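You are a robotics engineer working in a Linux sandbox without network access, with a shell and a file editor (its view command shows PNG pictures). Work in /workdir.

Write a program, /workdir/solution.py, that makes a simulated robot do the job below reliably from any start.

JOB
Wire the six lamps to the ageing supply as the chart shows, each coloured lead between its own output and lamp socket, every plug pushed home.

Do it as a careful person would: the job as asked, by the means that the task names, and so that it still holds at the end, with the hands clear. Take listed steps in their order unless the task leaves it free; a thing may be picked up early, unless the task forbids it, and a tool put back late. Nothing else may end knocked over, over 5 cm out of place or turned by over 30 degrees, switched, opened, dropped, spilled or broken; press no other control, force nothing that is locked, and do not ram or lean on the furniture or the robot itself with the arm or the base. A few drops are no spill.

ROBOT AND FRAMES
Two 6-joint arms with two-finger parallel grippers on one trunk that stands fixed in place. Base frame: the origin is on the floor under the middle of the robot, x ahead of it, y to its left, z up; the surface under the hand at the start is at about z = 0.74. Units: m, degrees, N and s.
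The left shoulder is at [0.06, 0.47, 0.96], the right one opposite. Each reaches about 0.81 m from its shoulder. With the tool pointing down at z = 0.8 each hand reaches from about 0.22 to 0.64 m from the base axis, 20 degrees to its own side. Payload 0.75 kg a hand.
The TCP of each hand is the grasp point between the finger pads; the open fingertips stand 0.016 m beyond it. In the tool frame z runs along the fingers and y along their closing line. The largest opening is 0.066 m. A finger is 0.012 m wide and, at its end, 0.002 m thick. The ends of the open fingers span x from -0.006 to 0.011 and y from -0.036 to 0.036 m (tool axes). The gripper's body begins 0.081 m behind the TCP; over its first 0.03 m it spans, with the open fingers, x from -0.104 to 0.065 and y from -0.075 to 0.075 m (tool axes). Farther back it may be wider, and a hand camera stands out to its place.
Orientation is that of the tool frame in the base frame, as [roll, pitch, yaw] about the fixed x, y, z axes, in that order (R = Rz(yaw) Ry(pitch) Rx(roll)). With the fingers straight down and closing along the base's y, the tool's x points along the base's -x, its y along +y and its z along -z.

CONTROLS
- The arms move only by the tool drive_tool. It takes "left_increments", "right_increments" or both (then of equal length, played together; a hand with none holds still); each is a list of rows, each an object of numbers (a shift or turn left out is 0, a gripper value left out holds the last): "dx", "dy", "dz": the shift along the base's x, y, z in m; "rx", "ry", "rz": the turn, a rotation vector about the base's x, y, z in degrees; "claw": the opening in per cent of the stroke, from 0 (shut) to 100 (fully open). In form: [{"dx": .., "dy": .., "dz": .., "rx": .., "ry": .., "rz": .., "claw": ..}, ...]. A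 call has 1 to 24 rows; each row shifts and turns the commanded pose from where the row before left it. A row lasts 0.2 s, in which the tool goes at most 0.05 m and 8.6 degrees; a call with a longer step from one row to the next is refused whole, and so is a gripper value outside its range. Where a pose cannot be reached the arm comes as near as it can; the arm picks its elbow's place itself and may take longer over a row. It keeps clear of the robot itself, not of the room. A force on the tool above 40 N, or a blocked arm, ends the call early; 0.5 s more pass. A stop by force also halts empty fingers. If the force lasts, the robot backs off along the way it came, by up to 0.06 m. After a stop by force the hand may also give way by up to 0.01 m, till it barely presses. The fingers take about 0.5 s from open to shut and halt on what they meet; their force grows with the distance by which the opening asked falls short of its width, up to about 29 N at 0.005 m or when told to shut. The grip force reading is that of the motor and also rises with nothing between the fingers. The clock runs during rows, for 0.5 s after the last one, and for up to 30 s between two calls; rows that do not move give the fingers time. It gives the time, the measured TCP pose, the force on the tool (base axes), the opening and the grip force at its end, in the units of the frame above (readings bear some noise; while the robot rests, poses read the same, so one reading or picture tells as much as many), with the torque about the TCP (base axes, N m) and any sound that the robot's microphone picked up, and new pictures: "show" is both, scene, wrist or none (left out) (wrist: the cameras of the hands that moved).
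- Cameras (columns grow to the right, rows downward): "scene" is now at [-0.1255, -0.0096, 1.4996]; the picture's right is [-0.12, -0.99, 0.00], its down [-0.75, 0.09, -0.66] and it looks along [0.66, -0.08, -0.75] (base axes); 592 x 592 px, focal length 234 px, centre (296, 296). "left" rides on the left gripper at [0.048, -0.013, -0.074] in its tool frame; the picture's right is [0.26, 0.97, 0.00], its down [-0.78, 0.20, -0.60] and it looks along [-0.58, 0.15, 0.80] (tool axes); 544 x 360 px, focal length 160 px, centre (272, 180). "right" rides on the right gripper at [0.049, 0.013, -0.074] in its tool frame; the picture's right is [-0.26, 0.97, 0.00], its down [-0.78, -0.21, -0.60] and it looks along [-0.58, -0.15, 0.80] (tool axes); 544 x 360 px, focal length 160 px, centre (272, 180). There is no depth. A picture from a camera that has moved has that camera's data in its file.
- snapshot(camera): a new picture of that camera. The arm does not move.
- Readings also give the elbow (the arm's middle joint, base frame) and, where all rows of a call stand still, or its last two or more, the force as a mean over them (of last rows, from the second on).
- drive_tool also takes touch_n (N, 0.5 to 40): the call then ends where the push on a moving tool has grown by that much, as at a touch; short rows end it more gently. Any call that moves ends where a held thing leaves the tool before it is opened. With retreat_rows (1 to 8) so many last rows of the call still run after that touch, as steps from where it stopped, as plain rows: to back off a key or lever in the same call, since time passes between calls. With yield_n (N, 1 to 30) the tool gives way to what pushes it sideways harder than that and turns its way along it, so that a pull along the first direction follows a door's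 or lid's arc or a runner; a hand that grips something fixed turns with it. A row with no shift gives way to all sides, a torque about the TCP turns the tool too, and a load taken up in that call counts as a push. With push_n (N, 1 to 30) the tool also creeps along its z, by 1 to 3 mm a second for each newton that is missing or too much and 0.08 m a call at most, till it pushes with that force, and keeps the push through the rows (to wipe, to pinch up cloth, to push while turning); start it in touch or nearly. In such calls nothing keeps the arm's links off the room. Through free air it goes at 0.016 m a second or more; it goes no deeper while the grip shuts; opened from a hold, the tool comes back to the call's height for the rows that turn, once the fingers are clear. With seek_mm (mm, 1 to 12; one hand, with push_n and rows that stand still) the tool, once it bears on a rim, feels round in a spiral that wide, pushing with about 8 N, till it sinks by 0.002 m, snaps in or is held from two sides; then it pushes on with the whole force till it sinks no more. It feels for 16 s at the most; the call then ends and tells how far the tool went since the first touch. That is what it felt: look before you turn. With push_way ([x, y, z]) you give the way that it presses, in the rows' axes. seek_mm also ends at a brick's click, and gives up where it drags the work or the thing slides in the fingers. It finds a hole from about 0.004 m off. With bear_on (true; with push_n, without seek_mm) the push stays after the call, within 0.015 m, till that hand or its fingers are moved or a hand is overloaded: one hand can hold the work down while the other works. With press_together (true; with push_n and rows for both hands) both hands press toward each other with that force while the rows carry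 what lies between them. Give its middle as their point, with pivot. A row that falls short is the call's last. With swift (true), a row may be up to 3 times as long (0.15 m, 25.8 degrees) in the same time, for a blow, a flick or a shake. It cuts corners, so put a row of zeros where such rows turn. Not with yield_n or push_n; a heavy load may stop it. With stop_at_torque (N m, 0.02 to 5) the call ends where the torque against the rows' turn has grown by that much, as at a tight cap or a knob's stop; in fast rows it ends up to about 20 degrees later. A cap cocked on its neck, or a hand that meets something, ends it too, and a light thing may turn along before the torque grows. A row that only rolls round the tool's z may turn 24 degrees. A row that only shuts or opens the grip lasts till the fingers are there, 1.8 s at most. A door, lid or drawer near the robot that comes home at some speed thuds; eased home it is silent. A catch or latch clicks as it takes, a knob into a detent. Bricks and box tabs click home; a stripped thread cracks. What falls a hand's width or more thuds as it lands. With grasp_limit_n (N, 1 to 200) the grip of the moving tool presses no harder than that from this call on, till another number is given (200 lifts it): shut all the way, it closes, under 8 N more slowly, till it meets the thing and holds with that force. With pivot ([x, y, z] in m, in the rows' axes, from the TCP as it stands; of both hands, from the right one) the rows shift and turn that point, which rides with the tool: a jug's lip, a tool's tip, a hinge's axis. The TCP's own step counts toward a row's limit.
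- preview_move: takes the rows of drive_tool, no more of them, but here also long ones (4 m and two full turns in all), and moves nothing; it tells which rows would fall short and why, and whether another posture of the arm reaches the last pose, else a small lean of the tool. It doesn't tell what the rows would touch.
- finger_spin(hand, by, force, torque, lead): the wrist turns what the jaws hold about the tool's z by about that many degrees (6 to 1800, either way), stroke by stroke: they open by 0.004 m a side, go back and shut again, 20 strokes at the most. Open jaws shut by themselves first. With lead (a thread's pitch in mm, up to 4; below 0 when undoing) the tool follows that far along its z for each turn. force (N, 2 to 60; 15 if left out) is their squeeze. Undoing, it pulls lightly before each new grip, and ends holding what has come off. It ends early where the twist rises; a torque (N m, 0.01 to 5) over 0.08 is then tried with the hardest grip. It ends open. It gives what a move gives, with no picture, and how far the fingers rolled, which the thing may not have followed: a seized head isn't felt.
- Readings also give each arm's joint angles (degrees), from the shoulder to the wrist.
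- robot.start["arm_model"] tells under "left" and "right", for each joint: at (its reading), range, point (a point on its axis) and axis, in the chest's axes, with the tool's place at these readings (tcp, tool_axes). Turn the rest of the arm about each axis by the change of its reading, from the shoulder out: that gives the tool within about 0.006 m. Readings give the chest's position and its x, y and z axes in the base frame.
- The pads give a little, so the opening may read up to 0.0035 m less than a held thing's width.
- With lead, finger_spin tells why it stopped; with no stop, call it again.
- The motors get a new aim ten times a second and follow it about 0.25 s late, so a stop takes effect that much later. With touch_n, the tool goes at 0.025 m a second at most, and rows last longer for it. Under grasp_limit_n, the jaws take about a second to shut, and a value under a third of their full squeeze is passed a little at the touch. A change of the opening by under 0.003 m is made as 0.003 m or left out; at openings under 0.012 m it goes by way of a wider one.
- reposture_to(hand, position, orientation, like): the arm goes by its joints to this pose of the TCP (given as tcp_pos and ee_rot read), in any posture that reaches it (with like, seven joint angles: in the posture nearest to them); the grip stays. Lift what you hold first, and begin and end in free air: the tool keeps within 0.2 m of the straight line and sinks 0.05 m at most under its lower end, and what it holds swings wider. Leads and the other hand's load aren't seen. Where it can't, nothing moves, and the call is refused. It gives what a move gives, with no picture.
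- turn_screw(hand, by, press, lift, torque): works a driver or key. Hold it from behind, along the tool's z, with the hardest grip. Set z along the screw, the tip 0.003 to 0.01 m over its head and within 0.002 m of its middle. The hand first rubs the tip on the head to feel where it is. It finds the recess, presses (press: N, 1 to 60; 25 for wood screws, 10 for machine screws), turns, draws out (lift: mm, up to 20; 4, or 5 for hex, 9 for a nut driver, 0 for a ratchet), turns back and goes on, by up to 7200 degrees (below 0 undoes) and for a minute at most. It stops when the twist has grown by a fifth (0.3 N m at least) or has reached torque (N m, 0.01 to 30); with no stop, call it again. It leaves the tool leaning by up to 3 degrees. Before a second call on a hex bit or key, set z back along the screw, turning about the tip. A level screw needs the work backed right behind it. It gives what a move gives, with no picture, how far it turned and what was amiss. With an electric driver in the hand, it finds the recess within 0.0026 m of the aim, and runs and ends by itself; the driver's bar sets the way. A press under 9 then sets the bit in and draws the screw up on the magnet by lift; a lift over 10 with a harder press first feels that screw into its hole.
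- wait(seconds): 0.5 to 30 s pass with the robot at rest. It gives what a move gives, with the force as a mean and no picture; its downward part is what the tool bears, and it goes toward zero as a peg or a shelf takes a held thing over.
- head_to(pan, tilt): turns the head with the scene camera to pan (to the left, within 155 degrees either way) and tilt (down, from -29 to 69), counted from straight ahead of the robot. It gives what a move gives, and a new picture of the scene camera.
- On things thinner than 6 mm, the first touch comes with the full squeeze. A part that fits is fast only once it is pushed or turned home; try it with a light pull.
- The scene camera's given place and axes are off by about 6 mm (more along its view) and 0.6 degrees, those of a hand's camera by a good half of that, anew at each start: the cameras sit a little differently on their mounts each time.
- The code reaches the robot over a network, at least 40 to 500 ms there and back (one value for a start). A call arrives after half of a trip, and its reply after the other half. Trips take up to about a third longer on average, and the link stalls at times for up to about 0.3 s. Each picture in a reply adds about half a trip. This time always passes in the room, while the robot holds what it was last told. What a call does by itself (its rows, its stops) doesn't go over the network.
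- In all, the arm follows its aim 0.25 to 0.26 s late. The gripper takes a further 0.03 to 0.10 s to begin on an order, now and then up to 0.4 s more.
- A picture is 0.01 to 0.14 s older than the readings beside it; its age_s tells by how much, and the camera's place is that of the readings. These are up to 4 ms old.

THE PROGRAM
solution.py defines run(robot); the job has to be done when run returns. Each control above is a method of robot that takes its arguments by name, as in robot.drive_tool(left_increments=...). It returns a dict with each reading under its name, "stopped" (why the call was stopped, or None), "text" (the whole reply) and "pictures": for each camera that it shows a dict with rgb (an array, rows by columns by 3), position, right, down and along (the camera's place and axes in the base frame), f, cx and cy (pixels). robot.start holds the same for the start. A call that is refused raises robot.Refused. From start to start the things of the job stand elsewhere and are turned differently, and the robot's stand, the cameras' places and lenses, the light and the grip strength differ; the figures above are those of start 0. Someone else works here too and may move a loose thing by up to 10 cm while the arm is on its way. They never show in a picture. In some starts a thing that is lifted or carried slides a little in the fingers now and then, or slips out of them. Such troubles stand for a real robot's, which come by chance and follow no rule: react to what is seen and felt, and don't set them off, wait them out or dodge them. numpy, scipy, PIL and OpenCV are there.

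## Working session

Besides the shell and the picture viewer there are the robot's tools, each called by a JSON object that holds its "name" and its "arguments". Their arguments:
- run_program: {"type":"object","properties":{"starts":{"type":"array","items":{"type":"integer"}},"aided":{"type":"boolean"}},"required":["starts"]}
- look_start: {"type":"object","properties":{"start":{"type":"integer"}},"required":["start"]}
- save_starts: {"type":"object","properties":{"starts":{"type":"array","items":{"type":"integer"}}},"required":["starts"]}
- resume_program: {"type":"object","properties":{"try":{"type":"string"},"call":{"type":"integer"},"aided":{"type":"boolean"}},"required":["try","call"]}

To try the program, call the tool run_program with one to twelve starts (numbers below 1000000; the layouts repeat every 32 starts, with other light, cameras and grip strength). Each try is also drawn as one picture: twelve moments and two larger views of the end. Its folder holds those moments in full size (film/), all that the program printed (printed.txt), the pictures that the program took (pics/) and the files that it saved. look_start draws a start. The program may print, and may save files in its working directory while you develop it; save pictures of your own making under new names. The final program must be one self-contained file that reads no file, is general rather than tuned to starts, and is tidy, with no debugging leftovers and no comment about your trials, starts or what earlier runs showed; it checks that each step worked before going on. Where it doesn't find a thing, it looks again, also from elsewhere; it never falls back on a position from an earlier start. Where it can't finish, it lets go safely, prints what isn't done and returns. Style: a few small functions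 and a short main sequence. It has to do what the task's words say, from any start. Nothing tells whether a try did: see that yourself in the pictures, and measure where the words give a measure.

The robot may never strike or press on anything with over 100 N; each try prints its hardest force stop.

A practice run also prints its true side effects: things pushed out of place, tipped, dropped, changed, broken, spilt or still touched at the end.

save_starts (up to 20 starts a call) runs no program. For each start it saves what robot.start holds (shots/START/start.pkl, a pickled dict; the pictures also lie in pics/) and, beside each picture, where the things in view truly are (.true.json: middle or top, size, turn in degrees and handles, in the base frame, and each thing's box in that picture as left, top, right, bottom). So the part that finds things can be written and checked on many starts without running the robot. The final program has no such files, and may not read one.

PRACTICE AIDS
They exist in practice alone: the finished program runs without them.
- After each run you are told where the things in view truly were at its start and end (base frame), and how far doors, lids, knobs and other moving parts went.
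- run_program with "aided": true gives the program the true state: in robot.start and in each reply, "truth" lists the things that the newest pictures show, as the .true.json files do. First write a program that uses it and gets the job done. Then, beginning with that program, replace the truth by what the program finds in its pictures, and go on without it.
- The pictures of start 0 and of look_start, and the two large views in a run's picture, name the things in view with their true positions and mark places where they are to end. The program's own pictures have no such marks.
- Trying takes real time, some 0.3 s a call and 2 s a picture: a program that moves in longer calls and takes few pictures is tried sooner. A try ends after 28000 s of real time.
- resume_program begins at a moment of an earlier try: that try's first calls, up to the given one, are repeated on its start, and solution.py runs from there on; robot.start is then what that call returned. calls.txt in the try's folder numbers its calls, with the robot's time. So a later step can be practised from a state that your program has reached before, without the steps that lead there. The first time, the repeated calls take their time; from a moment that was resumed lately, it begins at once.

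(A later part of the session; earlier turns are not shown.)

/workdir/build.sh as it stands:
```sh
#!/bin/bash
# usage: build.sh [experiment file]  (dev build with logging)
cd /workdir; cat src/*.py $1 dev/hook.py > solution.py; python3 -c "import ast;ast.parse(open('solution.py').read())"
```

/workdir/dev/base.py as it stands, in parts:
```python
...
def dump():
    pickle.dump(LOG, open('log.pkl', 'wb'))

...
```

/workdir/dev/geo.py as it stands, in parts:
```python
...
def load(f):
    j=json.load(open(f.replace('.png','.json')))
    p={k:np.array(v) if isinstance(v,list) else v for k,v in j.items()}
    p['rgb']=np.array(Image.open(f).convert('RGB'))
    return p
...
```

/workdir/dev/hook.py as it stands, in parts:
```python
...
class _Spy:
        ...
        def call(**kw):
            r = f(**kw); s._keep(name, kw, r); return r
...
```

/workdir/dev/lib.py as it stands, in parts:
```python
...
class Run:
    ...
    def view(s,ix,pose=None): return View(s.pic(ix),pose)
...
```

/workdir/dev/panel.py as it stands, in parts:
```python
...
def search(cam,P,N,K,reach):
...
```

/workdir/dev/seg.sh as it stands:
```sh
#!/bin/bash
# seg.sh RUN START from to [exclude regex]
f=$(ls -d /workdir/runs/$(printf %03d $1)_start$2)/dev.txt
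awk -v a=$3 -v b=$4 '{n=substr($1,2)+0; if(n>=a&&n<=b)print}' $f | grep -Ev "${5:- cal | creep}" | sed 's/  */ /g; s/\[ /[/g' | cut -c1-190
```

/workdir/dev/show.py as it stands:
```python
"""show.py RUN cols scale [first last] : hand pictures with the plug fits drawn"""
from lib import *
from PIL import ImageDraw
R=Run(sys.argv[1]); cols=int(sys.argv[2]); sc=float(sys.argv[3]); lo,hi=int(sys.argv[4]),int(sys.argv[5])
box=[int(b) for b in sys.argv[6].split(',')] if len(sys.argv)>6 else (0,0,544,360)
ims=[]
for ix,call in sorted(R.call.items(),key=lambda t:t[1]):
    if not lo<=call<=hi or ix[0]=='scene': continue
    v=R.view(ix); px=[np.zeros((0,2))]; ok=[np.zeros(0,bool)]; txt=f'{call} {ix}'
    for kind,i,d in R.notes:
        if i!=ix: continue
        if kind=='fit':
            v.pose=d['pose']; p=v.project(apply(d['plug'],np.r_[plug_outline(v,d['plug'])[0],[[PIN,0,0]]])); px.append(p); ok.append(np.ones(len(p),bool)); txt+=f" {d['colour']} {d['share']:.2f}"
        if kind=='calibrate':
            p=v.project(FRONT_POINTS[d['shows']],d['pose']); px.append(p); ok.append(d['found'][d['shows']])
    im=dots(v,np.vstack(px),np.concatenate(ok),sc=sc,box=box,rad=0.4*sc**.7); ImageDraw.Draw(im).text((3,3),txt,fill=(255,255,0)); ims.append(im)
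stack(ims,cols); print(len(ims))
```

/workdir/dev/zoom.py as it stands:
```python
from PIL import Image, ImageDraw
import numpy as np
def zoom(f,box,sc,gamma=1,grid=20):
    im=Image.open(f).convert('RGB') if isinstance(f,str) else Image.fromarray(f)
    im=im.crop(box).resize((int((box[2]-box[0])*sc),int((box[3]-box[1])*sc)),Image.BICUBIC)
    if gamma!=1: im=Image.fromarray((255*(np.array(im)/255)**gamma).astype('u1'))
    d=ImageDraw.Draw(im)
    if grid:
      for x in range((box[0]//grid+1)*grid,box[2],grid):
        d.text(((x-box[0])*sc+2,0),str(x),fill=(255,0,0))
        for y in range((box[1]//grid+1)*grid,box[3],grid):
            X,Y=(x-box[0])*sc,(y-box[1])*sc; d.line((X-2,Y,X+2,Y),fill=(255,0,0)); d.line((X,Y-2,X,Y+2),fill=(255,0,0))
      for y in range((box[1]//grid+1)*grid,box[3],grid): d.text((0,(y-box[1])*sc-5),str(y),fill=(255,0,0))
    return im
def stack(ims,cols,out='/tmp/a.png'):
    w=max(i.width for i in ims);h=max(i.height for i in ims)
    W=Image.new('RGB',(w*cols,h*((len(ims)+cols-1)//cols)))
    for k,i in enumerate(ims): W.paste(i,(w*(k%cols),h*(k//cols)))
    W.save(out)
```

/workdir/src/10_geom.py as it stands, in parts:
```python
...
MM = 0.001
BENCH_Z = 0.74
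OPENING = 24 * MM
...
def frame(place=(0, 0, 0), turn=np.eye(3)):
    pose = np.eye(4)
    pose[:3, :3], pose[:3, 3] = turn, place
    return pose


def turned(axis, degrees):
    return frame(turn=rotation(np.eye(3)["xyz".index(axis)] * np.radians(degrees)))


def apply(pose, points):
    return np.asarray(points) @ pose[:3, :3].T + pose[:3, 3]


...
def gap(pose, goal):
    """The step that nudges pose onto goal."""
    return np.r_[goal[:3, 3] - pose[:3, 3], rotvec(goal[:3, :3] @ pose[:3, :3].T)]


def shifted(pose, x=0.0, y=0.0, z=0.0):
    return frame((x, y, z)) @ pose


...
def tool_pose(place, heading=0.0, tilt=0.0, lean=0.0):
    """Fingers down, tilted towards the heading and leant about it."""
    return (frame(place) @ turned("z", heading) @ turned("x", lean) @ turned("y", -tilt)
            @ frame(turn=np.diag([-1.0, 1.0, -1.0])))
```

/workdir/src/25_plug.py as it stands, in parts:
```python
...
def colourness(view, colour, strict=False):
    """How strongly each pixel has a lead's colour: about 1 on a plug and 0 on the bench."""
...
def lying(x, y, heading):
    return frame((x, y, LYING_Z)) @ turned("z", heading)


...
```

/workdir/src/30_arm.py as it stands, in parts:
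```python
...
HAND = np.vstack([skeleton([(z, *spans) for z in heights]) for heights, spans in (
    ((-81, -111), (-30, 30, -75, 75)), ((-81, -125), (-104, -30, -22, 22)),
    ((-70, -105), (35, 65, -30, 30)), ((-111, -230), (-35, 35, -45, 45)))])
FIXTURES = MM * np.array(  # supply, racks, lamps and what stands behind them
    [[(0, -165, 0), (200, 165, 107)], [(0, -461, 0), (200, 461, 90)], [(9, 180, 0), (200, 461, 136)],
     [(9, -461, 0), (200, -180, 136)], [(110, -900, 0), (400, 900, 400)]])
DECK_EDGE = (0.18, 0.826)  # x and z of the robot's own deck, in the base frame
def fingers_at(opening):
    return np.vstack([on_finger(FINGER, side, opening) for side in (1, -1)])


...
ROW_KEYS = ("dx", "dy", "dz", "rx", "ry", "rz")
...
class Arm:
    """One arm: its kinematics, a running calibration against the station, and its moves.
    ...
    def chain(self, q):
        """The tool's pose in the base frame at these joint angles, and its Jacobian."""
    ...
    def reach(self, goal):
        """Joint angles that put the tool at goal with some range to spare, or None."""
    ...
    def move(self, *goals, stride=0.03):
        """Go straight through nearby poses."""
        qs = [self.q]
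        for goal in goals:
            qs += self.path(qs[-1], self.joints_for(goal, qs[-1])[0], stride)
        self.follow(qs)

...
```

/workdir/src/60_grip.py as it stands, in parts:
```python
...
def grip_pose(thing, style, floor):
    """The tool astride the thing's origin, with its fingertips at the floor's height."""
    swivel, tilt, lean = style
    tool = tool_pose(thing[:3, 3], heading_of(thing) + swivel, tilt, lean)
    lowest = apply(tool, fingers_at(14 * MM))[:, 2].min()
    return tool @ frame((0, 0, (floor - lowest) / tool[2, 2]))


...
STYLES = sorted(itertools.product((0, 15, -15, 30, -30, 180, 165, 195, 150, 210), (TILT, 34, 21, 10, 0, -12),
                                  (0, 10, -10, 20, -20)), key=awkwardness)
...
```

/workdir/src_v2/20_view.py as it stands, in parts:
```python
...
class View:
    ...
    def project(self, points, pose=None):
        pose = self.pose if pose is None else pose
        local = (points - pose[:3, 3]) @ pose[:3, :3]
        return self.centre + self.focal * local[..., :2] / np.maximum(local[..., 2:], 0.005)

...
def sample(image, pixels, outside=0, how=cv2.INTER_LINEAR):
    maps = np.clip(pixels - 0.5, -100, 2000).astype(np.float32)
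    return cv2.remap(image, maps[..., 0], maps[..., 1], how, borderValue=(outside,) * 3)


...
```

View /tmp/b.png

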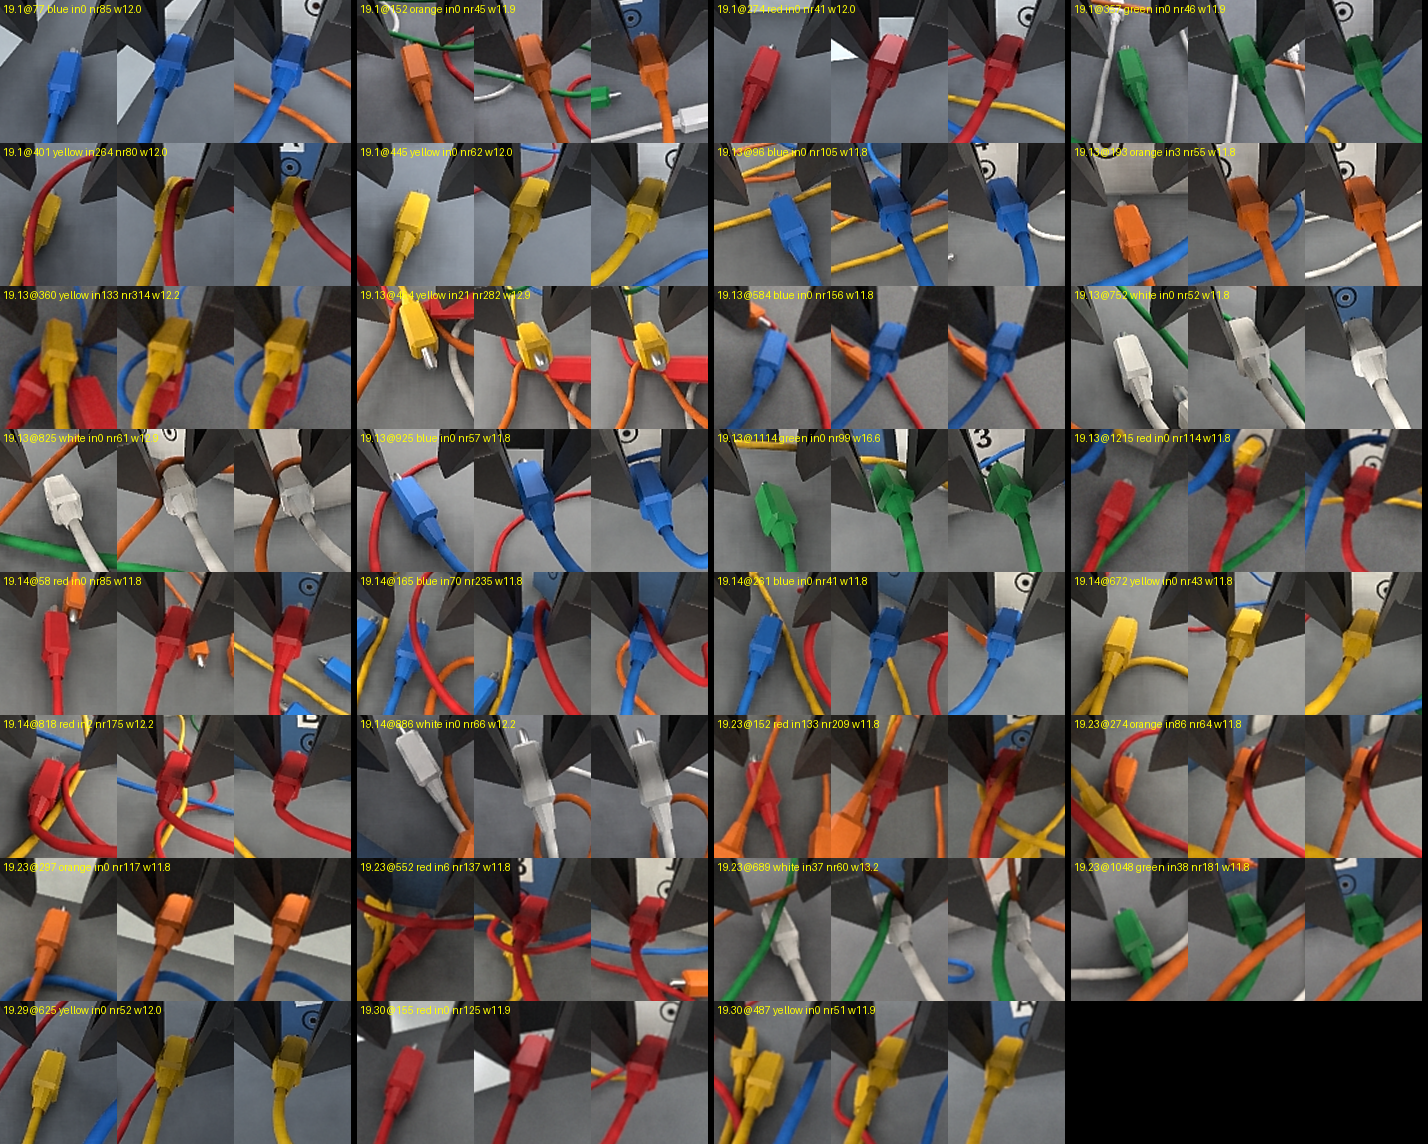

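```bash
cd /workdir/dev; ./seg.sh 19 13 262 372 ' cal | creep| push | high'; echo; ./seg.sh 19 1 77 112 ' cal '
```

```text
[265] ===== red B 3 0
[265] found red 1.03[-208 -35 90] 0.96[-115 -177 -60] 0.50[-227 -298 -180] 0.47[-106 -205 90]
[265] pick right (0, 27, 0) False [-115.5 -177.3 6.5 0. 0. -60. ]
[268] sight 0.74[-130.2 -146.8 6. -2.3 1.5 110.7]
[268] pick right (0, 27, 0) False [-130.2 -146.8 6. -2.3 1.5 110.7]
[272] sight 0.84[-130.2 -145.8 6.6 -0.5 -2.3 110.7]
[274] sight 0.87[-130.4 -145.1 6.3 0.4 -2.6 110.9]
[280] closed [-0.29 0.37 -0.13] 0.0118 [-3.2 -2.5 5.3]
[282] held [3.4 0.1 -4. -1. -1.4 0.8] 0.87 at [-131. -144.4 52.3 1.1 -1.2 111.6]
[282] lay down [-0.14 0.14 0. ] False
[291] ===== red B 4 1
[291] found red 1.08[-235 16 97] 1.03[-136 74 82] 0.59[-96 -166 -82] 0.51[-140 5 120]
[291] pick right (0, 27, 0) False [-235.7 16.9 6.5 0. 0. 97.5]
[294] sight 0.95[-237.1 19.2 6.1 -2.9 0.1 95.1] 0.93[-136.8 84.1 6.8 -6. -1.3 81.2]
[296] sight 0.92[-237. 19.8 6.1 0.6 -2.4 95.5] 0.75[-138.4 79.4 7.7 -5.9 7.2 77.6]
[302] closed [0.48 -0.22 -0.44] 0.0118 [-0.8 -0.6 4.2]
[304] held [0.8 0.4 0.8 -1.4 -2.3 1.8] 0.89 at [-239.9 19. 55.1 0.9 -2.7 97.3]
[304] lay down [-0.14 0.14 0. ] False
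[312] ===== red B 5 1
[312] found red 1.02[-136 97 45] 0.93[-134 70 82] 0.66[-157 78 150] 0.61[-99 -118 37]
[312] pick left (0, 27, -10) True [-136.8 97.2 6.5 0. 0. 45. ]
[315] sight 0.96[-141.1 77.4 9.8 0.4 0.2 87.7] 0.92[-142.9 95.3 8.2 -6.2 0.6 42. ]
[317] sight 0.97[-141.4 77. 10.1 -2. -0.3 86.8] 0.92[-143.2 94. 9.1 -5.4 1. 41. ]
[322] closed [-0.08 1.74 -4.27] 0.0241 [2.2 -3.4 2.8]
[322] TROUBLE the fingers hold 24 mm
[326] ===== yellow A 0 0
[326] found yellow 1.06[-96 19 90] 1.06[-155 24 97] 0.48[-78 -174 -75] 0.46[-101 -220 -112]
[326] pick right (0, 27, 0) False [-96. 19. 6.5 0. 0. 90. ]
[329] sight 0.95[-96.3 22.3 6.2 -0.7 0.9 86.5] 0.86[-158.4 25.3 6.4 -2.7 1.9 101.8]
[331] sight 0.93[-95.9 22.7 6.2 -2.5 -0.6 86.6] 0.82[-158.3 25.7 6.6 -2.1 0.2 101.5]
[337] closed [0.45 0.04 -0.06] 0.0118 [-4. -2.6 3.5]
[339] held [-0.5 0.1 0.3 -1.4 1. 0.7] 0.84 at [-96.3 20.4 50.7 -1.5 2. 86.8]
[339] lay down [-0.14 0.14 0. ] False
[347] ===== yellow A 1 0
[347] found yellow 1.16[-131 102 67] 0.99[-168 4 -120] 0.57[-50 -130 -75] 0.50[-63 -146 0]
[347] pick left (-15, 21, -10) True [-131. 102. 6.5 0. 0. 67.5]
[350] sight 0.77[-137.1 112.9 9. 14.7 1. 67.5]
[352] sight 0.62[-138. 111.6 12.9 16.4 2.3 70.6]
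[358] closed [-0.75 1.51 -2.36] 0.0122 [2.2 -2.5 4.9]
[360] held [-3.1 2.6 5.3 -2.6 -16.4 4. ] 0.3 at [-139. 108.2 64.5 -8.1 -14.2 57.2]
[360] lay down [-0.1 0.41 0. ] False
[368] ===== green D 0 0
[368] found green 0.95[-159 -474 -105] 0.88[-207 -458 -105] 0.38[-180 -467 -165] 0.37[-229 -448 -180]
[368] pick right (0, 27, 0) True [-159.4 -474.6 6.5 -0. -0. -105. ]
[371] sight 0.96[-164.4 -470. 5.5 0.3 2.7 -108.5] 0.93[-212.2 -454.3 5.5 4.2 -4.5 -108.5]

[77] held [1.5 0.2 -2.8 -0.7 -1.8 0.3] 0.84 at [-256.8 348.2 55.5 9.3 6.7 95. ]
[79] held [1.1 0.2 -2.8 -0.8 -0.7 0.6] 0.92 at [-78.6 -22. 49.9 -9.3 2.2 0.6]
[81] creep [-6.52 -2.12 -0.3 ]
[82] creep [-0.7 -1.41 0.33]
[83] held [0.7 0.1 -2.6 -0.4 -0.7 0.3] 0.84 at [-33. -26. 40.5 -9.8 -0.3 -0.7]
[84] creep [-14.37 -1.32 -0.08]
[85] creep [-9.5 -0.91 0.18]
[86] creep [-4.5 0.23 0.68]
[87] creep [0.15 0.17 -0.3 ]
[88] push 3 [-8. -21.2 39.7 -10. -0.4 -0.2] [-2.7 -1.1 3.6] 
[89] push 3 [-8. -21.3 39.6 -9.9 -0.5 -0.4] [-10.8 10.4 3.5] 
[90] push 6 [-6.7 -24.6 40.1 -9.5 -0.6 -1.5] [-14.6 11.1 0.9] 
[91] push 6 [-6.3 -24.8 40.1 -9.4 -0.6 -1.5] [-14.9 11.6 0.2] 
[92] push 9 [-4.9 -25. 40. -9.5 -0.8 -1.5] [-17.8 11.6 -0.2] 
[93] push 9 [-4.2 -25.2 40.1 -9.5 -0.8 -1.5] [-17.4 10.8 0. ] 
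[94] push 12 [-3.3 -25.2 39.8 -9.3 -1. -1.9] [-21.2 11.7 0. ] 
[95] push 15 [-2.5 -25.5 40. -9.1 -1.1 -2.2] [-24.7 10.3 -0.3] 
[96] pushed 15 [-2.5 -24.5 39.8 -9. -1.1 -1.9] [-7.1 13.5 -1.2] 
[96] touch
[98] held [0.3 -0.4 -2.7 0. 1. -0.8] 0.88 at [-65.6 -23.9 34.3 -8. 0.6 -3.3]
[100] creep [-8.06 -1.25 3.15]
[101] creep [0.55 -0.54 1.67]
[102] held [0.3 -0.4 -2.8 0.7 0.9 -0.9] 0.78 at [-31.3 -25.7 41.4 -10. -0.3 0.3]
[103] creep [-13.39 -0.39 -0.43]
[104] creep [-9.72 -0.66 0.01]
[105] creep [-4.09 -0.06 0.66]
[106] creep [-0.17 -0.56 0.28]
[107] creep [-0.98 -0.7 0.27]
[108] creep [0.28 1.09 -1.19]
[109] push 3 [-8.3 -22.3 38.2 -9.9 -0.2 0.5] [-9.4 8.9 3.3] 
[110] push 3 [-6.9 -25.5 39.7 -10. -0.5 0.1] [-12.4 12.7 3.3] 
[111] push 3 [-6. -25.7 39.7 -10. -0.5 0.2] [-13.9 15.2 4.5] 
[112] push 6 [-4.3 -25.6 39.6 -9.7 -0.5 -0.2] [-17.7 15.4 4.2] 
```

```bash
cd /workdir/dev; cat > t31.py <<'EOF'
import sys,glob,re,numpy as np
SY=dict(zip("123456ABCDEF",[125,75,25,-25,-75,-125,414.4,320.2,226.1,-226.1,-320.2,-414.4]))
np.set_printoptions(precision=1,suppress=True,linewidth=200)
rows={}
for d in sorted(glob.glob(f'/workdir/runs/{int(sys.argv[1]):03d}_start*')):
    seq=[];arm=None;res=False
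    for l in open(d+'/dev.txt'):
        m=re.match(r'\[(\d+)\] (\S+) ?(.*)',l); 
        if not m: continue
        k,r=m[2],m[3]
        if k=='=====': s=r.split()[1]
        if k=='pick': arm=r.split()[0][0]; res=False
        if k=='EVENT' and 'reseat' in r: res=True
        if k in('push','pushed'):
            n=[float(x) for x in re.findall(r'-?\d+\.?\d*',r)]
            if k=='push': seq.append(n)
            else:
                if not res and seq: rows.setdefault((s,arm),[]).append((seq[0][1],seq[0][2]-SY[s],seq[0][3]-40,n[0],len(seq),'snap' in r,max(np.linalg.norm(q[7:10]) for q in seq)))
                seq=[]
for k in sorted(rows): print(k,' | '.join(f"{a:.0f},{b:.1f},{c:.1f} F{f:.0f} {mx:.0f}N{'' if ok else ' MISS'}" for a,b,c,f,n,ok,mx in rows[k]))
EOF
python3 t31.py 19
```

```text
('1', 'l') -8,1.2,0.6 F12 22N | -10,3.2,-0.7 F12 28N | -8,2.4,-0.3 F15 25N | -9,2.7,0.8 F15 21N | -9,-0.4,0.5 F9 25N | -10,0.3,-0.3 F12 25N
('2', 'l') -8,3.1,0.1 F15 27N | -8,3.3,-0.1 F15 26N | -8,2.0,1.2 F12 23N | -9,3.2,1.2 F18 28N | -9,-0.2,-0.6 F12 29N
('2', 'r') -9,-3.2,0.0 F15 30N
('3', 'l') -8,4.2,-0.2 F18 27N
('3', 'r') -7,-1.5,0.0 F15 27N | -7,-1.8,0.3 F15 25N | -9,-0.3,0.1 F12 26N | -8,-1.6,0.0 F15 32N | -7,-4.4,-0.9 F12 25N MISS | -6,-1.2,-0.5 F12 25N MISS | -8,-1.3,1.8 F12 32N | -8,-3.1,-0.3 F15 29N
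('4', 'l') -8,3.8,-0.3 F15 27N MISS | -8,2.7,-1.8 F12 25N | -8,1.9,-0.1 F15 24N | -8,2.3,0.3 F12 26N | -8,2.0,0.9 F12 27N | -8,4.1,-0.5 F15 28N
('4', 'r') -9,-2.1,1.1 F12 24N | -9,-2.8,0.5 F15 31N
('5', 'r') -10,0.4,-1.3 F18 37N MISS | -10,0.3,-0.8 F15 35N MISS | -10,0.0,0.5 F18 34N | -6,-4.1,0.7 F9 22N MISS | -8,-1.8,1.0 F15 24N | -9,-3.4,0.3 F12 25N | -10,-1.3,0.8 F15 30N | -8,-3.8,-0.4 F15 27N | -8,-4.1,0.9 F18 26N
('6', 'r') -9,0.2,0.0 F15 26N | -9,-2.1,1.4 F12 25N | -9,-2.5,1.4 F15 23N | -8,-3.4,-0.9 F15 24N | -9,-3.8,0.5 F15 22N | -9,-2.3,0.7 F15 28N | -8,-1.9,1.0 F15 26N
('A', 'l') -9,-1.6,2.2 F15 25N | -9,2.6,1.5 F15 27N | -8,0.0,0.0 F9 23N | -8,0.1,1.1 F15 26N | -10,-0.1,0.4 F9 23N | -9,1.4,1.8 F15 21N | -9,-0.3,0.5 F12 30N
('B', 'l') -9,-0.3,0.4 F9 24N | -9,2.2,1.4 F15 24N | -9,2.8,0.3 F15 25N | -9,2.5,1.1 F15 22N | -8,1.3,0.8 F12 24N | -11,1.5,0.8 F18 32N | -7,1.1,1.3 F12 23N | -10,3.4,1.0 F18 33N MISS | -9,-0.1,0.7 F9 25N | -8,-0.1,0.2 F12 22N
('C', 'l') -9,2.1,1.0 F15 25N | -9,2.4,0.3 F12 22N | -9,0.7,0.7 F12 27N | -10,0.4,0.8 F9 25N | -8,0.4,0.3 F9 27N | -9,2.1,1.9 F15 23N | -9,1.8,0.7 F15 26N
('D', 'r') -8,-1.8,0.9 F12 22N | -9,-0.1,0.3 F12 23N | -9,-2.4,1.6 F12 25N | -9,-0.4,0.0 F12 22N | -7,-2.7,0.6 F15 25N | -7,-1.9,0.9 F15 24N | -8,-4.7,0.1 F18 28N | -8,0.4,-0.3 F12 24N
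('E', 'r') -9,0.1,0.6 F9 22N | -10,-0.1,1.3 F9 26N | -9,-1.6,0.6 F15 27N | -8,-2.4,1.1 F15 24N | -8,-3.3,-0.2 F12 24N | -8,0.3,0.5 F15 25N | -9,0.3,0.2 F12 19N
('F', 'r') -8,-0.1,0.2 F12 25N | -9,1.3,2.0 F18 24N | -8,-0.1,-0.1 F15 23N | -9,-0.4,0.3 F9 24N | -9,-0.1,0.7 F12 22N | -10,-0.2,0.8 F15 24N
```

```bash
cd /workdir/dev; cat > t32.py <<'EOF'
"""closest approach of the hand model at each closing, with the stall"""
from lib import *
import re
for name in sys.argv[1:]:
    R=Run(name); cal=sorted((R.call[ix],ix[0],d) for k,ix,d in R.notes if k=='calibrate')
    station=[d for k,_,d in R.notes if k=='station'][0]
    for l in open(R.dir+'/dev.txt'):
        m=re.match(r'\[(\d+)\] closed \[(.*?)\] (\S+) (.*)',l)
        if not m: continue
        i=int(m[1]); left=np.array(m[2].split(),float)
        c,arm,d=[t for t in cal if t[0]<=i][-1]
        rd=lambda r: frame(r[arm+'_tcp_pos'],Rotation.from_euler('xyz',r[arm+'_ee_rot'],degrees=True).as_matrix())
        r0=R.log[c][2] if arm+'_tcp_pos' in R.log[c][2] else R.log[c-1][2]
        tool=d['tool']@np.linalg.inv(rd(r0))@rd(R.log[i][2])
        pts=np.vstack([HAND,fingers_at(OPENING)]); P=apply(tool,pts)
        out=np.linalg.norm(np.maximum(np.maximum(FIXTURES[:,:1]-P,P-FIXTURES[:,1:]),0),axis=-1); b,k=np.unravel_index(out.argmin(),out.shape)
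        B=apply(rd(R.log[i][2]),pts); deck=np.linalg.norm(np.maximum(B[:,::2]-DECK_EDGE,0),axis=1); j=deck.argmin()
        if out.min()<0.018 or deck.min()<0.03 or left[2]<-3:
            print(name,i,arm[0],'left',left.round(1),f'w{float(m[3])*1000:.0f} F',m[4],f'fix {out.min()*1000:.0f}',(pts[k]*1000).round() if out.min()<0.02 else '',(P[k]*1000).round() if out.min()<0.02 else '',f'deck {deck.min()*1000:.0f}',*(((pts[j]*1000).round(),(B[j]*1000).round()) if deck.min()<0.03 else ()))
EOF
python3 t32.py 19.1 19.13 19.14 19.23 19.29 19.30 18.1 18.13 18.14 18.23 18.29 18.30 | sed 's/  */ /g; s/\[ /[/g; s/\. / /g; s/\.\]/]/g' | awk '{ if ($0 ~ /fix 1[1-9] / && $0 !~ /w2/ && $0 !~ /deck [12]?[0-9] /) next; print }' | head -70
```

```text
19.1 75 l left [0.6 -0.1 -1 ] w12 F [-4.5 3.2 6.8] fix 155 deck 12 [30 75 -81] [188 259 835]
19.1 134 r left [-5.7 3.2 -4.7] w24 F [-4.1 -6.6 12.4] fix 3 [30 75 -81] [-3 -47 104] deck 159
19.1 150 r left [0.6 0.5 -0.4] w12 F [-6.3 -6.9 3.2] fix 10 [30 75 -105] [-10 -57 108] deck 144
19.1 272 l left [2.3 -1.3 0.4] w12 F [-5 6.1 4.1] fix 138 deck 28 [-30 75 -81] [207 82 833]
19.1 312 r left [0.7 0.5 -0.3] w12 F [-5.6 -5 6 ] fix 9 [30 75 -81] [-9 -197 93] deck 152
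19.1 598 r left [-3 -0.3 -2.2] w12 F [-3.1 -0.6 10.2] fix 4 [-104 -22 -81] [5 -417 137] deck 150
19.13 134 r left [-5.1 1.2 -3.9] w24 F [-4.8 -8.9 7.6] fix 20 [-18 75 -81] [-14 74 121] deck 187
19.13 227 r left [-0.8 -1.1 -6.7] w25 F [-5.5 -10 21.7] fix 124 deck 86
19.13 241 r left [-2.7 -4 -6.5] w23 F [-5.7 -8.3 17.8] fix 135 deck 74
19.13 322 l left [-0.1 1.7 -4.3] w24 F [2.2 -3.4 2.8] fix 127 deck 82
19.13 499 r left [-1.6 0.1 -0.6] w12 F [-0.3 1.2 4.1] fix 10 [-2 14 17] [-10 -307 37] deck 236
19.13 750 r left [-0.8 -0.4 -1.1] w12 F [-8.1 -7.4 3.9] fix 8 [-30 75 -81] [-8 -129 106] deck 189
19.13 869 r left [-0.8 -0.2 -0.2] w2 F [-2.5 -1.7 11.2] fix 14 [-30 -75 -81] [-14 -167 105] deck 183
19.14 35 r left [0.4 -0.8 -0.6] w12 F [-0.4 0.3 4 ] fix 149 deck 13 [6 75 -81] [192 -94 830]
19.14 305 l left [0.6 -0.7 -1.9] w2 F [-0.8 0.9 3 ] fix 9 [30 -75 -81] [1 -19 116] deck 164
19.14 322 l left [-2.1 3.3 -4 ] w24 F [2.7 -0.9 13 ] fix 59 deck 97
19.14 592 r left [-2.6 -0.6 -3.6] w24 F [2 1.5 6.4] fix 20 [-104 -22 -81] [-9 -214 144] deck 138
19.14 654 l left [0.9 0.9 -1 ] w2 F [-6.9 0.7 3.5] fix 2 [-104 22 -116] [7 438 133] deck 140
19.14 776 l left [-1.3 1.6 -1.5] w12 F [-0.6 1.1 4.6] fix 7 [-29 -43 -44] [-7 274 83] deck 155
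19.23 35 r left [0.3 0 -0.4] w12 F [-5.2 -3.8 5.8] fix 134 deck 22 [6 -75 -81] [202 -297 829]
19.23 71 r left [1.9 1.7 -9.6] w24 F [-1.5 -1.3 3.9] fix 174 deck 5 [25 -43 -44] [185 -299 804]
19.23 89 r left [2.2 2.2 -8 ] w24 F [-2.4 -3.5 4.3] fix 171 deck 4 [25 -43 -44] [184 -265 803]
19.23 103 r left [2.3 0.6 -9.2] w24 F [-1.2 0.5 5 ] fix 174 deck 5 [25 -43 -44] [185 -297 804]
19.23 121 r left [1.9 0.9 -8.7] w24 F [-1.2 -0.8 4.6] fix 173 deck 2 [25 -43 -44] [182 -261 804]
19.23 135 r left [1 0.4 -9.2] w24 F [1.8 1.4 4.1] fix 174 deck 6 [25 -43 -44] [186 -297 804]
19.23 253 l left [1.2 1.2 -1.6] w2 F [-5.8 0 4.5] fix 11 [30 75 -81] [-10 432 93] deck 146
19.23 317 r left [0.7 0.8 -0.9] w12 F [-2.2 -8.3 2.8] fix 147 deck 4 [30 -75 -111] [184 55 827]
19.23 436 l left [0.6 0.2 -6.6] w24 F [1.6 -0.9 3.5] fix 152 deck 5 [18 75 -81] [183 171 830]
19.23 456 l left [0.4 -2.4 -0.6] w2 F [2.5 -0.7 8 ] fix 141 deck 11 [-6 75 -81] [189 162 832]
19.23 613 r left [1 2.2 -1.5] w0 F [-8.1 -9.1 7.7] fix 6 [6 75 -81] [-6 -143 106] deck 148
19.23 671 r left [-0.5 1.1 -1 ] w2 F [-7.2 -5.6 6.2] fix 15 [-104 22 -81] [-6 -341 138] deck 130
19.23 924 r left [1 2.2 -1.8] w0 F [-7.6 -8.4 2.3] fix 5 [30 -75 -81] [5 -156 112] deck 163
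19.23 943 r left [2.7 0.8 -0.9] w2 F [-10.4 -5.2 5.8] fix 8 [30 -75 -99] [-7 -272 94] deck 145
19.23 1003 r left [-1.3 -0.8 -1.2] w2 F [-2.5 -2.6 5 ] fix 0 [-29 -43 -44] [0 -164 72] deck 176
19.29 35 r left [1.7 2.8 -0.4] w12 F [-3.5 -4.4 6.1] fix 155 deck 8 [30 -75 -87] [188 -252 825]
19.29 153 l left [1.2 -0.7 -0.7] w12 F [-5.8 12 3.7] fix 131 deck 17 [-18 75 -81] [194 25 834]
19.29 323 r left [1.8 3 -0.7] w3 F [-1 -3.8 10 ] fix 145 deck 15 [-6 -75 -81] [193 -237 834]
19.29 424 l left [1.3 -0.5 0.5] w12 F [1.5 -1.5 4.3] fix 132 deck 12 [30 75 -81] [192 400 825]
19.29 507 r left [-0.8 -2.1 -5.2] w24 F [2.4 5.9 3.4] fix 58 deck 107
19.30 35 r left [0.2 0.4 -0.3] w12 F [-2.1 -1.6 5.5] fix 6 [-6 75 -81] [-5 -150 110] deck 150
19.30 153 l left [1.1 -1.3 0.1] w12 F [0 -0.3 3.5] fix 168 deck 1 [-18 75 -81] [178 165 827]
19.30 361 r left [0 -0.5 0.4] w12 F [-1.7 0.2 3.3] fix 7 [30 75 -81] [1 -244 97] deck 159
19.30 448 l left [0.7 -1 -2.1] w3 F [-3.1 0.5 8.1] fix 9 [-30 -75 -81] [0 270 120] deck 154
19.30 469 l left [1 -1 -0.7] w2 F [-6.4 7 5.6] fix 11 [-18 -75 -81] [-8 171 100] deck 143
18.1 242 l left [0.4 -0.2 1 ] w12 F [-4.2 6.8 4.9] fix 136 deck 30 [18 75 -81] [209 76 828]
18.1 497 l left [1.5 -0.8 -0.6] w12 F [-3.5 5 4.1] fix 157 deck 8 [6 75 -81] [186 239 831]
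18.1 534 r left [1.1 2.4 -0.4] w12 F [-7.4 -5.1 3.7] fix 5 [30 75 -81] [4 -207 98] deck 165
18.1 591 r left [0.6 0.8 -0.5] w12 F [-4.6 -4.2 3.7] fix 4 [30 75 -93] [-4 -191 90] deck 157
18.1 641 r left [1.8 0.3 -0.3] w2 F [-4.7 -4.9 5.7] fix 3 [30 -75 -111] [-3 -49 104] deck 159
18.13 116 r left [1.1 0.3 0.4] w2 F [-6.4 -3.9 2.9] fix 6 [-30 -75 -81] [-6 -118 104] deck 193
18.13 275 l left [-0.9 2 -3.2] w12 F [3.4 -3.8 5.8] fix 171 deck 55
18.14 109 r left [0.5 0.7 -0.3] w12 F [-5.6 -3.6 6.7] fix 9 [30 75 -81] [0 -290 100] deck 158
18.14 227 r left [0.8 0.5 1 ] w12 F [-3.3 -6 4.9] fix 169 deck 10 [30 75 -81] [166 -116 836]
18.23 35 l left [-1.5 0.2 -0.6] w13 F [-2.5 -1.1 8.8] fix 4 [30 -75 -81] [5 215 105] deck 157
18.23 109 r left [-0.7 -0.6 0.4] w12 F [-7.7 -4.6 10.3] fix 9 [-30 75 -81] [-0 -292 115] deck 146
18.23 473 r left [1.9 1.8 -0 ] w12 F [0.2 0.5 3.3] fix 136 deck 20 [6 -75 -81] [199 -299 829]
18.23 510 r left [0.1 0.7 0.4] w12 F [-4.9 -7.8 5.7] fix 145 deck 15 [30 -75 -81] [191 -175 836]
18.23 566 r left [-1.8 0.3 -4 ] w24 F [2.3 0.7 4.8] fix 53 deck 114
18.29 247 l left [0.5 -0.9 0.6] w12 F [-5.2 8.2 3.3] fix 147 deck 25 [-29 43 -44] [205 -11 805]
18.29 684 l left [-0.5 0.1 -0.5] w12 F [-3.8 2.7 3.4] fix 124 deck 28 [-18 75 -81] [206 329 834]
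18.30 105 l left [-4.5 1 -3.7] w24 F [-2.2 1.6 10.1] fix 4 [-29 -43 -44] [-4 347 90] deck 157
18.30 123 l left [0.3 -0.3 -0.5] w13 F [-2.8 1.8 4.9] fix 9 [-30 -75 -81] [-0 329 135] deck 157
18.30 162 r left [1.3 1.1 0.8] w12 F [-5.5 -1.5 7.4] fix 8 [30 75 -81] [-3 -248 98] deck 154
18.30 246 r left [0.3 -0 0.1] w12 F [-1.8 -6.6 3.8] fix 132 deck 17 [65 -30 -105] [197 -88 828]
18.30 319 l left [0.6 -0.9 0.3] w12 F [-3 5 2.4] fix 145 deck 10 [30 75 -87] [190 149 823]
18.30 510 r left [1.4 -0.2 1.6] w12 F [0.1 0.9 3.8] fix 129 deck 27 [30 75 -87] [207 -165 827]
18.30 592 r left [-4.1 -2.4 -7.2] w25 F [-4.5 0.7 25.7] fix 42 deck 126
18.30 606 r left [-3.6 -1.6 -6.4] w23 F [-6 -1.5 24.8] fix 55 deck 113
18.30 764 l left [1.6 -1.6 0.2] w12 F [-3.1 2.7 6.7] fix 123 deck 25 [30 75 -93] [205 293 828]
```

```bash
cd /workdir; cp -r src src_v3; cat > exp/deck.py <<'EOF'

def run(robot):
    import pickle
    rng = np.random.default_rng(1); out = []
    arms = [Arm(robot, n, robot.start) for n in ("left", "right")]
    for arm in arms:
        arm.move(tool_pose((0.36, arm.side * 0.5, 0.26)))
    for arm in arms:
        arm.move(tool_pose((0.3, arm.side * 0.25, 0.15)))
        here = arm.chain(arm.q + arm.lag)[0]; n = 0
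        while n < 260:
            thing = lying(rng.uniform(0.2, 0.27), arm.side * rng.uniform(-0.05, 0.45), arm.side * rng.uniform(-30, 130))
            style = STYLES[rng.integers(len(STYLES))]
            tool = grip_pose(thing, style, 1.5 * MM)
            local = shifted(tool, z=BENCH_Z)
            pts = apply(local, np.vstack([HAND, fingers_at(OPENING)]))
            room = np.maximum(pts[:, 0] - 0.18, pts[:, 2] - 0.826).min()
            if not -0.012 < room < 0.025:
                continue
            global DECK_EDGE
            DECK_EDGE = (0, 0)
            if arm.reach(tool) is None:
                continue
            step = gap(here, shifted(local, z=0.06)); n += 1
            rows = [dict(zip(ROW_KEYS, np.r_[step[:3], np.degrees(step[3:])].tolist())), {"dz": -0.06}]
            try:
                r = robot.preview_move(**{arm.name + "_increments": rows})
            except robot.Refused as e:
                r = {"text": "refused " + str(e)}
            out.append((arm.name, local, style, room, {k: v for k, v in r.items() if k != "pictures"}))
        arm.move(tool_pose((0.36, arm.side * 0.5, 0.26)))
    pickle.dump(out, open("deck.pkl", "wb"))
EOF
./build.sh exp/deck.py; cd dev; ./seg.sh 19 29 757 767; python3 show.py 19.29 2 1.2 763 767
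```

```text
[757] ===== red 1 9 0
[757] found red 0.59[-20 337 22] 0.54[-266 237 172] 0.51[-84 308 52] 0.50[-173 224 -7]
[762] tug left [-200.9 193. 2.5 0. 0. 155. ] (0, 27, 0) 49 67 [-276.04 232.33 2.5 ]
[766] TROUBLE the red cable is not there
1
```

{"name": "run_program", "arguments": {"starts": [23], "aided": true}}

```text
start 23: the program ran to its end; ended at 48 s after 526 calls; force stops 0; side effects: none; picture: runs/020_start23/film.png
truly, at the start (base frame, m): red lead middle [0.422, -0.091, 0.745]; red plug middle [0.367, 0.038, 0.746], turned -82.0 degrees; red plug middle [0.425, 0.048, 0.746], turned -107.0 degrees; yellow lead middle [0.439, 0.202, 0.755]; yellow plug middle [0.391, 0.318, 0.747], turned -150.0 degrees; yellow plug middle [0.457, 0.345, 0.746], turned 174.0 degrees; green lead middle [0.258, -0.219, 0.743]; green plug middle [0.227, -0.354, 0.746], turned -112.0 degrees; green plug middle [0.277, -0.356, 0.746], turned -71.0 degrees; blue lead middle [0.311, 0.414, 0.743]; blue plug middle [0.325, 0.552, 0.746], turned -64.0 degrees; blue plug middle [0.373, 0.538, 0.746], turned -149.0 degrees; white lead middle [0.412, -0.173, 0.743]; white plug middle [0.407, -0.312, 0.746], turned -56.0 degrees; white plug middle [0.456, -0.303, 0.746], turned -137.0 degrees; orange lead middle [0.454, 0.128, 0.751]
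truly, at the end (base frame, m): red lead middle [0.422, -0.091, 0.745]; red plug middle [0.367, 0.038, 0.746], turned -82.0 degrees; red plug middle [0.425, 0.048, 0.746], turned -107.0 degrees; yellow lead middle [0.439, 0.202, 0.755]; yellow plug middle [0.391, 0.318, 0.747], turned -150.0 degrees; yellow plug middle [0.457, 0.345, 0.746], turned 174.0 degrees; green lead middle [0.258, -0.219, 0.743]; green plug middle [0.227, -0.354, 0.746], turned -112.0 degrees; green plug middle [0.277, -0.356, 0.746], turned -71.0 degrees; blue lead middle [0.311, 0.414, 0.743]; blue plug middle [0.325, 0.552, 0.746], turned -64.0 degrees; blue plug middle [0.373, 0.538, 0.746], turned -149.0 degrees; white lead middle [0.412, -0.173, 0.743]; white plug middle [0.407, -0.312, 0.746], turned -56.0 degrees; white plug middle [0.456, -0.303, 0.746], turned -137.0 degrees; orange lead middle [0.454, 0.128, 0.751]
```

View /tmp/a.png

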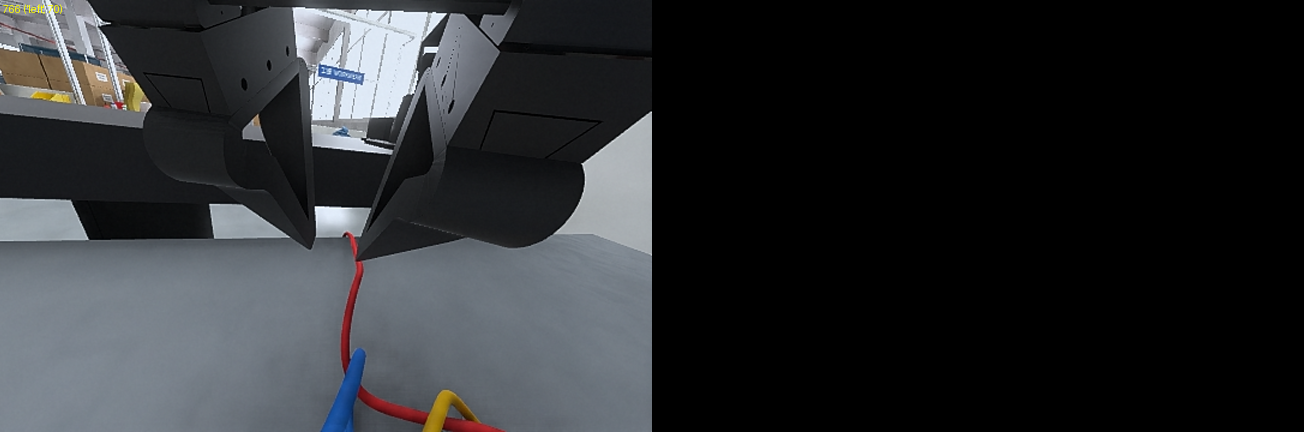

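```bash
cd /workdir/dev; cat > t33.py <<'EOF'
from lib import *
R=Run('19.29')
ix=[i for i,c in R.call.items() if c==766][0]; d=[d for k,i,d in R.notes if k=='calibrate' and i==ix][0]
v=R.view(ix,d['pose']); cable=frame((-.2009,.193,.0025))@turned('z',155)
offsets = MM * np.array([[(x, y, 0) for x in range(-6, 7, 2)] for y in range(-20, 21)])
print(sample(colourness(v,'red',strict=True), v.project(apply(cable, offsets))).mean(1))
import pickle
out=pickle.load(open('/workdir/runs/020_start23/deck.pkl','rb'))
print(out[0][4]); 
import collections,re
print(collections.Counter(re.sub(r'[-\d.]+','#',o[4]['text'])[:260] for o in out).most_common(8))
EOF
python3 t33.py
```

```text
[0.08 0.31 0.63 0.84 0.94 0.92 0.61 0.2  0.01 0.   0.   0.   0.   0.   0.   0.   0.   0.   0.   0.   0.   0.   0.   0.   0.   0.   0.   0.   0.   0.   0.   0.   0.   0.   0.
 0.   0.   0.   0.   0.   0.  ]
{'stopped': None, 'text': 'every row is in reach', 'every row is in reach': '', 'truth': [{'name': 'red lead', 'centre': [0.422, -0.091, 0.745], 'corners': [[0.371, 0.011, 0.746], [0.419, -0.184, 0.746], [0.454, -0.178, 0.746], [0.432, 0.022, 0.747]], 'top_z': 0.747}, {'name': 'red plug', 'centre': [0.367, 0.038, 0.746], 'size': [0.013, 0.013, 0.038], 'yaw': -82.0, 'tilt': 90, 'foot_top_z': [0.74, 0.753]}, {'name': 'red plug', 'centre': [0.425, 0.048, 0.746], 'size': [0.013, 0.013, 0.038], 'yaw': -107.0, 'tilt': 90, 'foot_top_z': [0.74, 0.753]}, {'name': 'yellow lead', 'centre': [0.439, 0.202, 0.755], 'corners': [[0.404, 0.294, 0.747], [0.434, 0.107, 0.76], [0.441, 0.108, 0.776], [0.454, 0.318, 0.746]], 'top_z': 0.788}, {'name': 'yellow plug', 'centre': [0.391, 0.318, 0.747], 'size': [0.013, 0.013, 0.038], 'yaw': -150.0, 'tilt': 90, 'foot_top_z': [0.74, 0.754]}, {'name': 'yellow plug', 'centre': [0.457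, 0.345, 0.746], 'size': [0.013, 0.013, 0.038], 'yaw': 174.0, 'tilt': 90, 'foot_top_z': [0.74, 0.753]}, {'name': 'green lead', 'centre': [0.258, -0.219, 0.743], 'corners': [[0.228, -0.327, 0.746], [0.278, -0.329, 0.746], [0.284, -0.133, 0.742], [0.243, -0.128, 0.742]], 'top_z': 0.747}, {'name': 'green plug', 'centre': [0.227, -0.354, 0.746], 'size': [0.013, 0.013, 0.038], 'yaw': -112.0, 'tilt': 90, 'foot_top_z': [0.74, 0.753]}, {'name': 'green plug', 'centre': [0.277, -0.356, 0.746], 'size': [0.013, 0.013, 0.038], 'yaw': -71.0, 'tilt': 90, 'foot_top_z': [0.74, 0.753]}, {'name': 'blue lead', 'centre': [0.311, 0.414, 0.743], 'corners': [[0.271, 0.33, 0.742], [0.299, 0.322, 0.742], [0.366, 0.512, 0.746], [0.318, 0.526, 0.746]], 'top_z': 0.747}, {'name': 'blue plug', 'centre': [0.325, 0.552, 0.746], 'size': [0.013, 0.013, 0.038], 'yaw': -64.0, 'tilt': 90, 'foot_top_z': [0.74, 0.753]}, {'name': 'blue plug', 'centre': [0.373, 0.538, 0.746], 'size': [0.013, 0.013, 0.038], 'yaw': -149.0, 'tilt': 90, 'foot_top_z': [0.74, 0.753]}, {'name': 'white lead', 'centre': [0.412, -0.173, 0.743], 'corners': [[0.378, -0.088, 0.742], [0.401, -0.286, 0.746], [0.456, -0.276, 0.746], [0.42, -0.084, 0.742]], 'top_z': 0.747}, {'name': 'white plug', 'centre': [0.407, -0.312, 0.746], 'size': [0.013, 0.013, 0.038], 'yaw': -56.0, 'tilt': 90, 'foot_top_z': [0.74, 0.753]}, {'name': 'white plug', 'centre': [0.456, -0.303, 0.746], 'size': [0.013, 0.013, 0.038], 'yaw': -137.0, 'tilt': 90, 'foot_top_z': [0.74, 0.753]}, {'name': 'orange lead', 'centre': [0.454, 0.128, 0.751], 'corners': [[0.415, 0.013, 0.752], [0.462, 0.028, 0.746], [0.475, 0.22, 0.755], [0.443, 0.223, 0.761]], 'top_z': 0.761}]}
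[('every row is in reach', 311), ("left hand would fall short: row # (row #: the arm would meet the robot's body; short by # m and # degrees; no clear posture reaches the last pose from here; it does with the tool turned by [#, #, #] degrees about the base axes)", 67), ("right hand would fall short: row # (row #: the arm would meet the robot's body; short by # m and # degrees; no clear posture reaches the last pose from here; it does with the tool turned by [#, #, #] degrees about the base axes)", 58), ('left hand would fall short: row #, # (row #: joint # at its end (# is at the shoulder); short by # m and # degrees; another posture of the arm reaches the last pose)', 21), ('right hand would fall short: row #, # (row #: joint # at its end (# is at the shoulder); short by # m and # degrees; another posture of the arm reaches the last pose)', 20), ("right hand would fall short: row #, # (row #: the arm would meet the robot's body; short by # m and # degrees; no clear posture reaches the last pose from here)", 11), ("left hand would fall short: row #, # (row #: the arm would meet the robot's body; short by # m and # degrees; no clear posture reaches the last pose from here; it does with the tool turned by [#, #, #] degrees about the base axes)", 7), ("right hand would fall short: row #, # (row #: the arm would meet the robot's body; short by # m and # degrees; no clear posture reaches the last pose from here; it does with the tool turned by [#, #, #] degrees about the base axes)", 7)]
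```

```bash
cd /workdir/dev; cat > t34.py <<'EOF'
from lib import *
import re
out=pickle.load(open('/workdir/runs/020_start23/deck.pkl','rb'))
rows=[]
for name,local,style,room,r in out:
    t=r['text']
    if 'joint' in t and 'body' not in t: continue
    short=float(re.search(r'short by ([\d.]+) m',t)[1]) if 'short' in t else 0
    rows.append((name,local,style,'body' in t,short))
bad=np.array([r[3] for r in rows]); print(len(rows),bad.sum())
pts=np.vstack([HAND,fingers_at(OPENING)]); P=np.array([apply(r[1],pts) for r in rows])
for X in (.18,.185,.19,.195,.2):
    print(X,[(Z,int((bad&ok).sum()),int((~bad&~ok).sum())) for Z in (.82,.826,.83,.835,.84,.85) for ok in [((P[...,0]>X)|(P[...,2]>Z)).all(1)]])
# which tool-frame points predict best
room=np.maximum(P[...,0]-.18,P[...,2]-.826)
for i in np.argsort(-room.min(1)*bad)[:14]:
    k=room[i].argmin(); T=np.linalg.inv(rows[i][1]); 
    line=apply(T,[(0.18,y,0.826) for y in np.arange(-.7,.7,.005)]); 
    j=np.linalg.norm(line[:,:2]-0*line[:,:2],axis=1).argmin()
    print(rows[i][0][0],rows[i][2],(rows[i][1][:3,3]*1000).round(),'room',round(room[i].min()*1000),(pts[k]*1000).round(),(P[i,k]*1000).round(),'short',rows[i][4])
EOF
python3 t34.py
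```

```text
467 156
0.18 [(0.82, 61, 19), (0.826, 41, 29), (0.83, 39, 50), (0.835, 33, 72), (0.84, 24, 107), (0.85, 16, 140)]
0.185 [(0.82, 34, 32), (0.826, 22, 54), (0.83, 19, 74), (0.835, 16, 94), (0.84, 15, 134), (0.85, 9, 172)]
0.19 [(0.82, 10, 57), (0.826, 4, 79), (0.83, 4, 97), (0.835, 3, 127), (0.84, 3, 166), (0.85, 2, 207)]
0.195 [(0.82, 2, 93), (0.826, 0, 117), (0.83, 0, 136), (0.835, 0, 163), (0.84, 0, 202), (0.85, 0, 240)]
0.2 [(0.82, 0, 139), (0.826, 0, 166), (0.83, 0, 184), (0.835, 0, 202), (0.84, 0, 239), (0.85, 0, 271)]
r (180, 27, 20) [215. -98. 762.] room 12 [-29.  43. -44.] [ 192. -100.  826.] short 0.021
r (-15, 10, -20) [ 226. -298.  762.] room 11 [ 25. -43. -44.] [ 191. -275.  813.] short 0.014
r (180, 0, 10) [ 226. -351.  760.] room 10 [ 25.  43. -44.] [ 190. -374.  811.] short 0.028
r (30, -12, -10) [ 227. -146.  760.] room 9 [ 25. -43. -44.] [ 189. -146.  815.] short 0.022
r (150, 10, 10) [ 225. -406.  761.] room 9 [-29.  43. -44.] [ 189. -389.  816.] short 0.023
l (150, 27, -20) [212. 370. 762.] room 9 [-29. -43. -44.] [189. 372. 826.] short 0.004
r (195, 27, 20) [212.  -7. 762.] room 9 [-29.  43. -44.] [189.  -8. 826.] short 0.012
l (15, 0, 20) [220.  93. 761.] room 8 [ 25.  43. -44.] [188.  77. 817.] short 0.024
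l (0, 0, 10) [230. 175. 760.] room 8 [ 65.  30. -70.] [188. 123. 834.] short 0.022
r (15, 10, 0) [ 231. -290.  760.] room 8 [-29. -43. -44.] [ 188. -311.  808.] short 0.045
r (195, 0, 10) [229. -45. 760.] room 7 [-29.  43. -44.] [187. -28. 811.] short 0.019
l (0, 34, 10) [215. 225. 761.] room 7 [-29.  43. -44.] [187. 208. 821.] short 0.035
l (0, 0, 10) [227.  -9. 760.] room 6 [ 25.  43. -44.] [186. -24. 811.] short 0.033
r (150, 21, 20) [212. -54. 762.] room 6 [-29.  43. -44.] [186. -53. 825.] short 0.01
```

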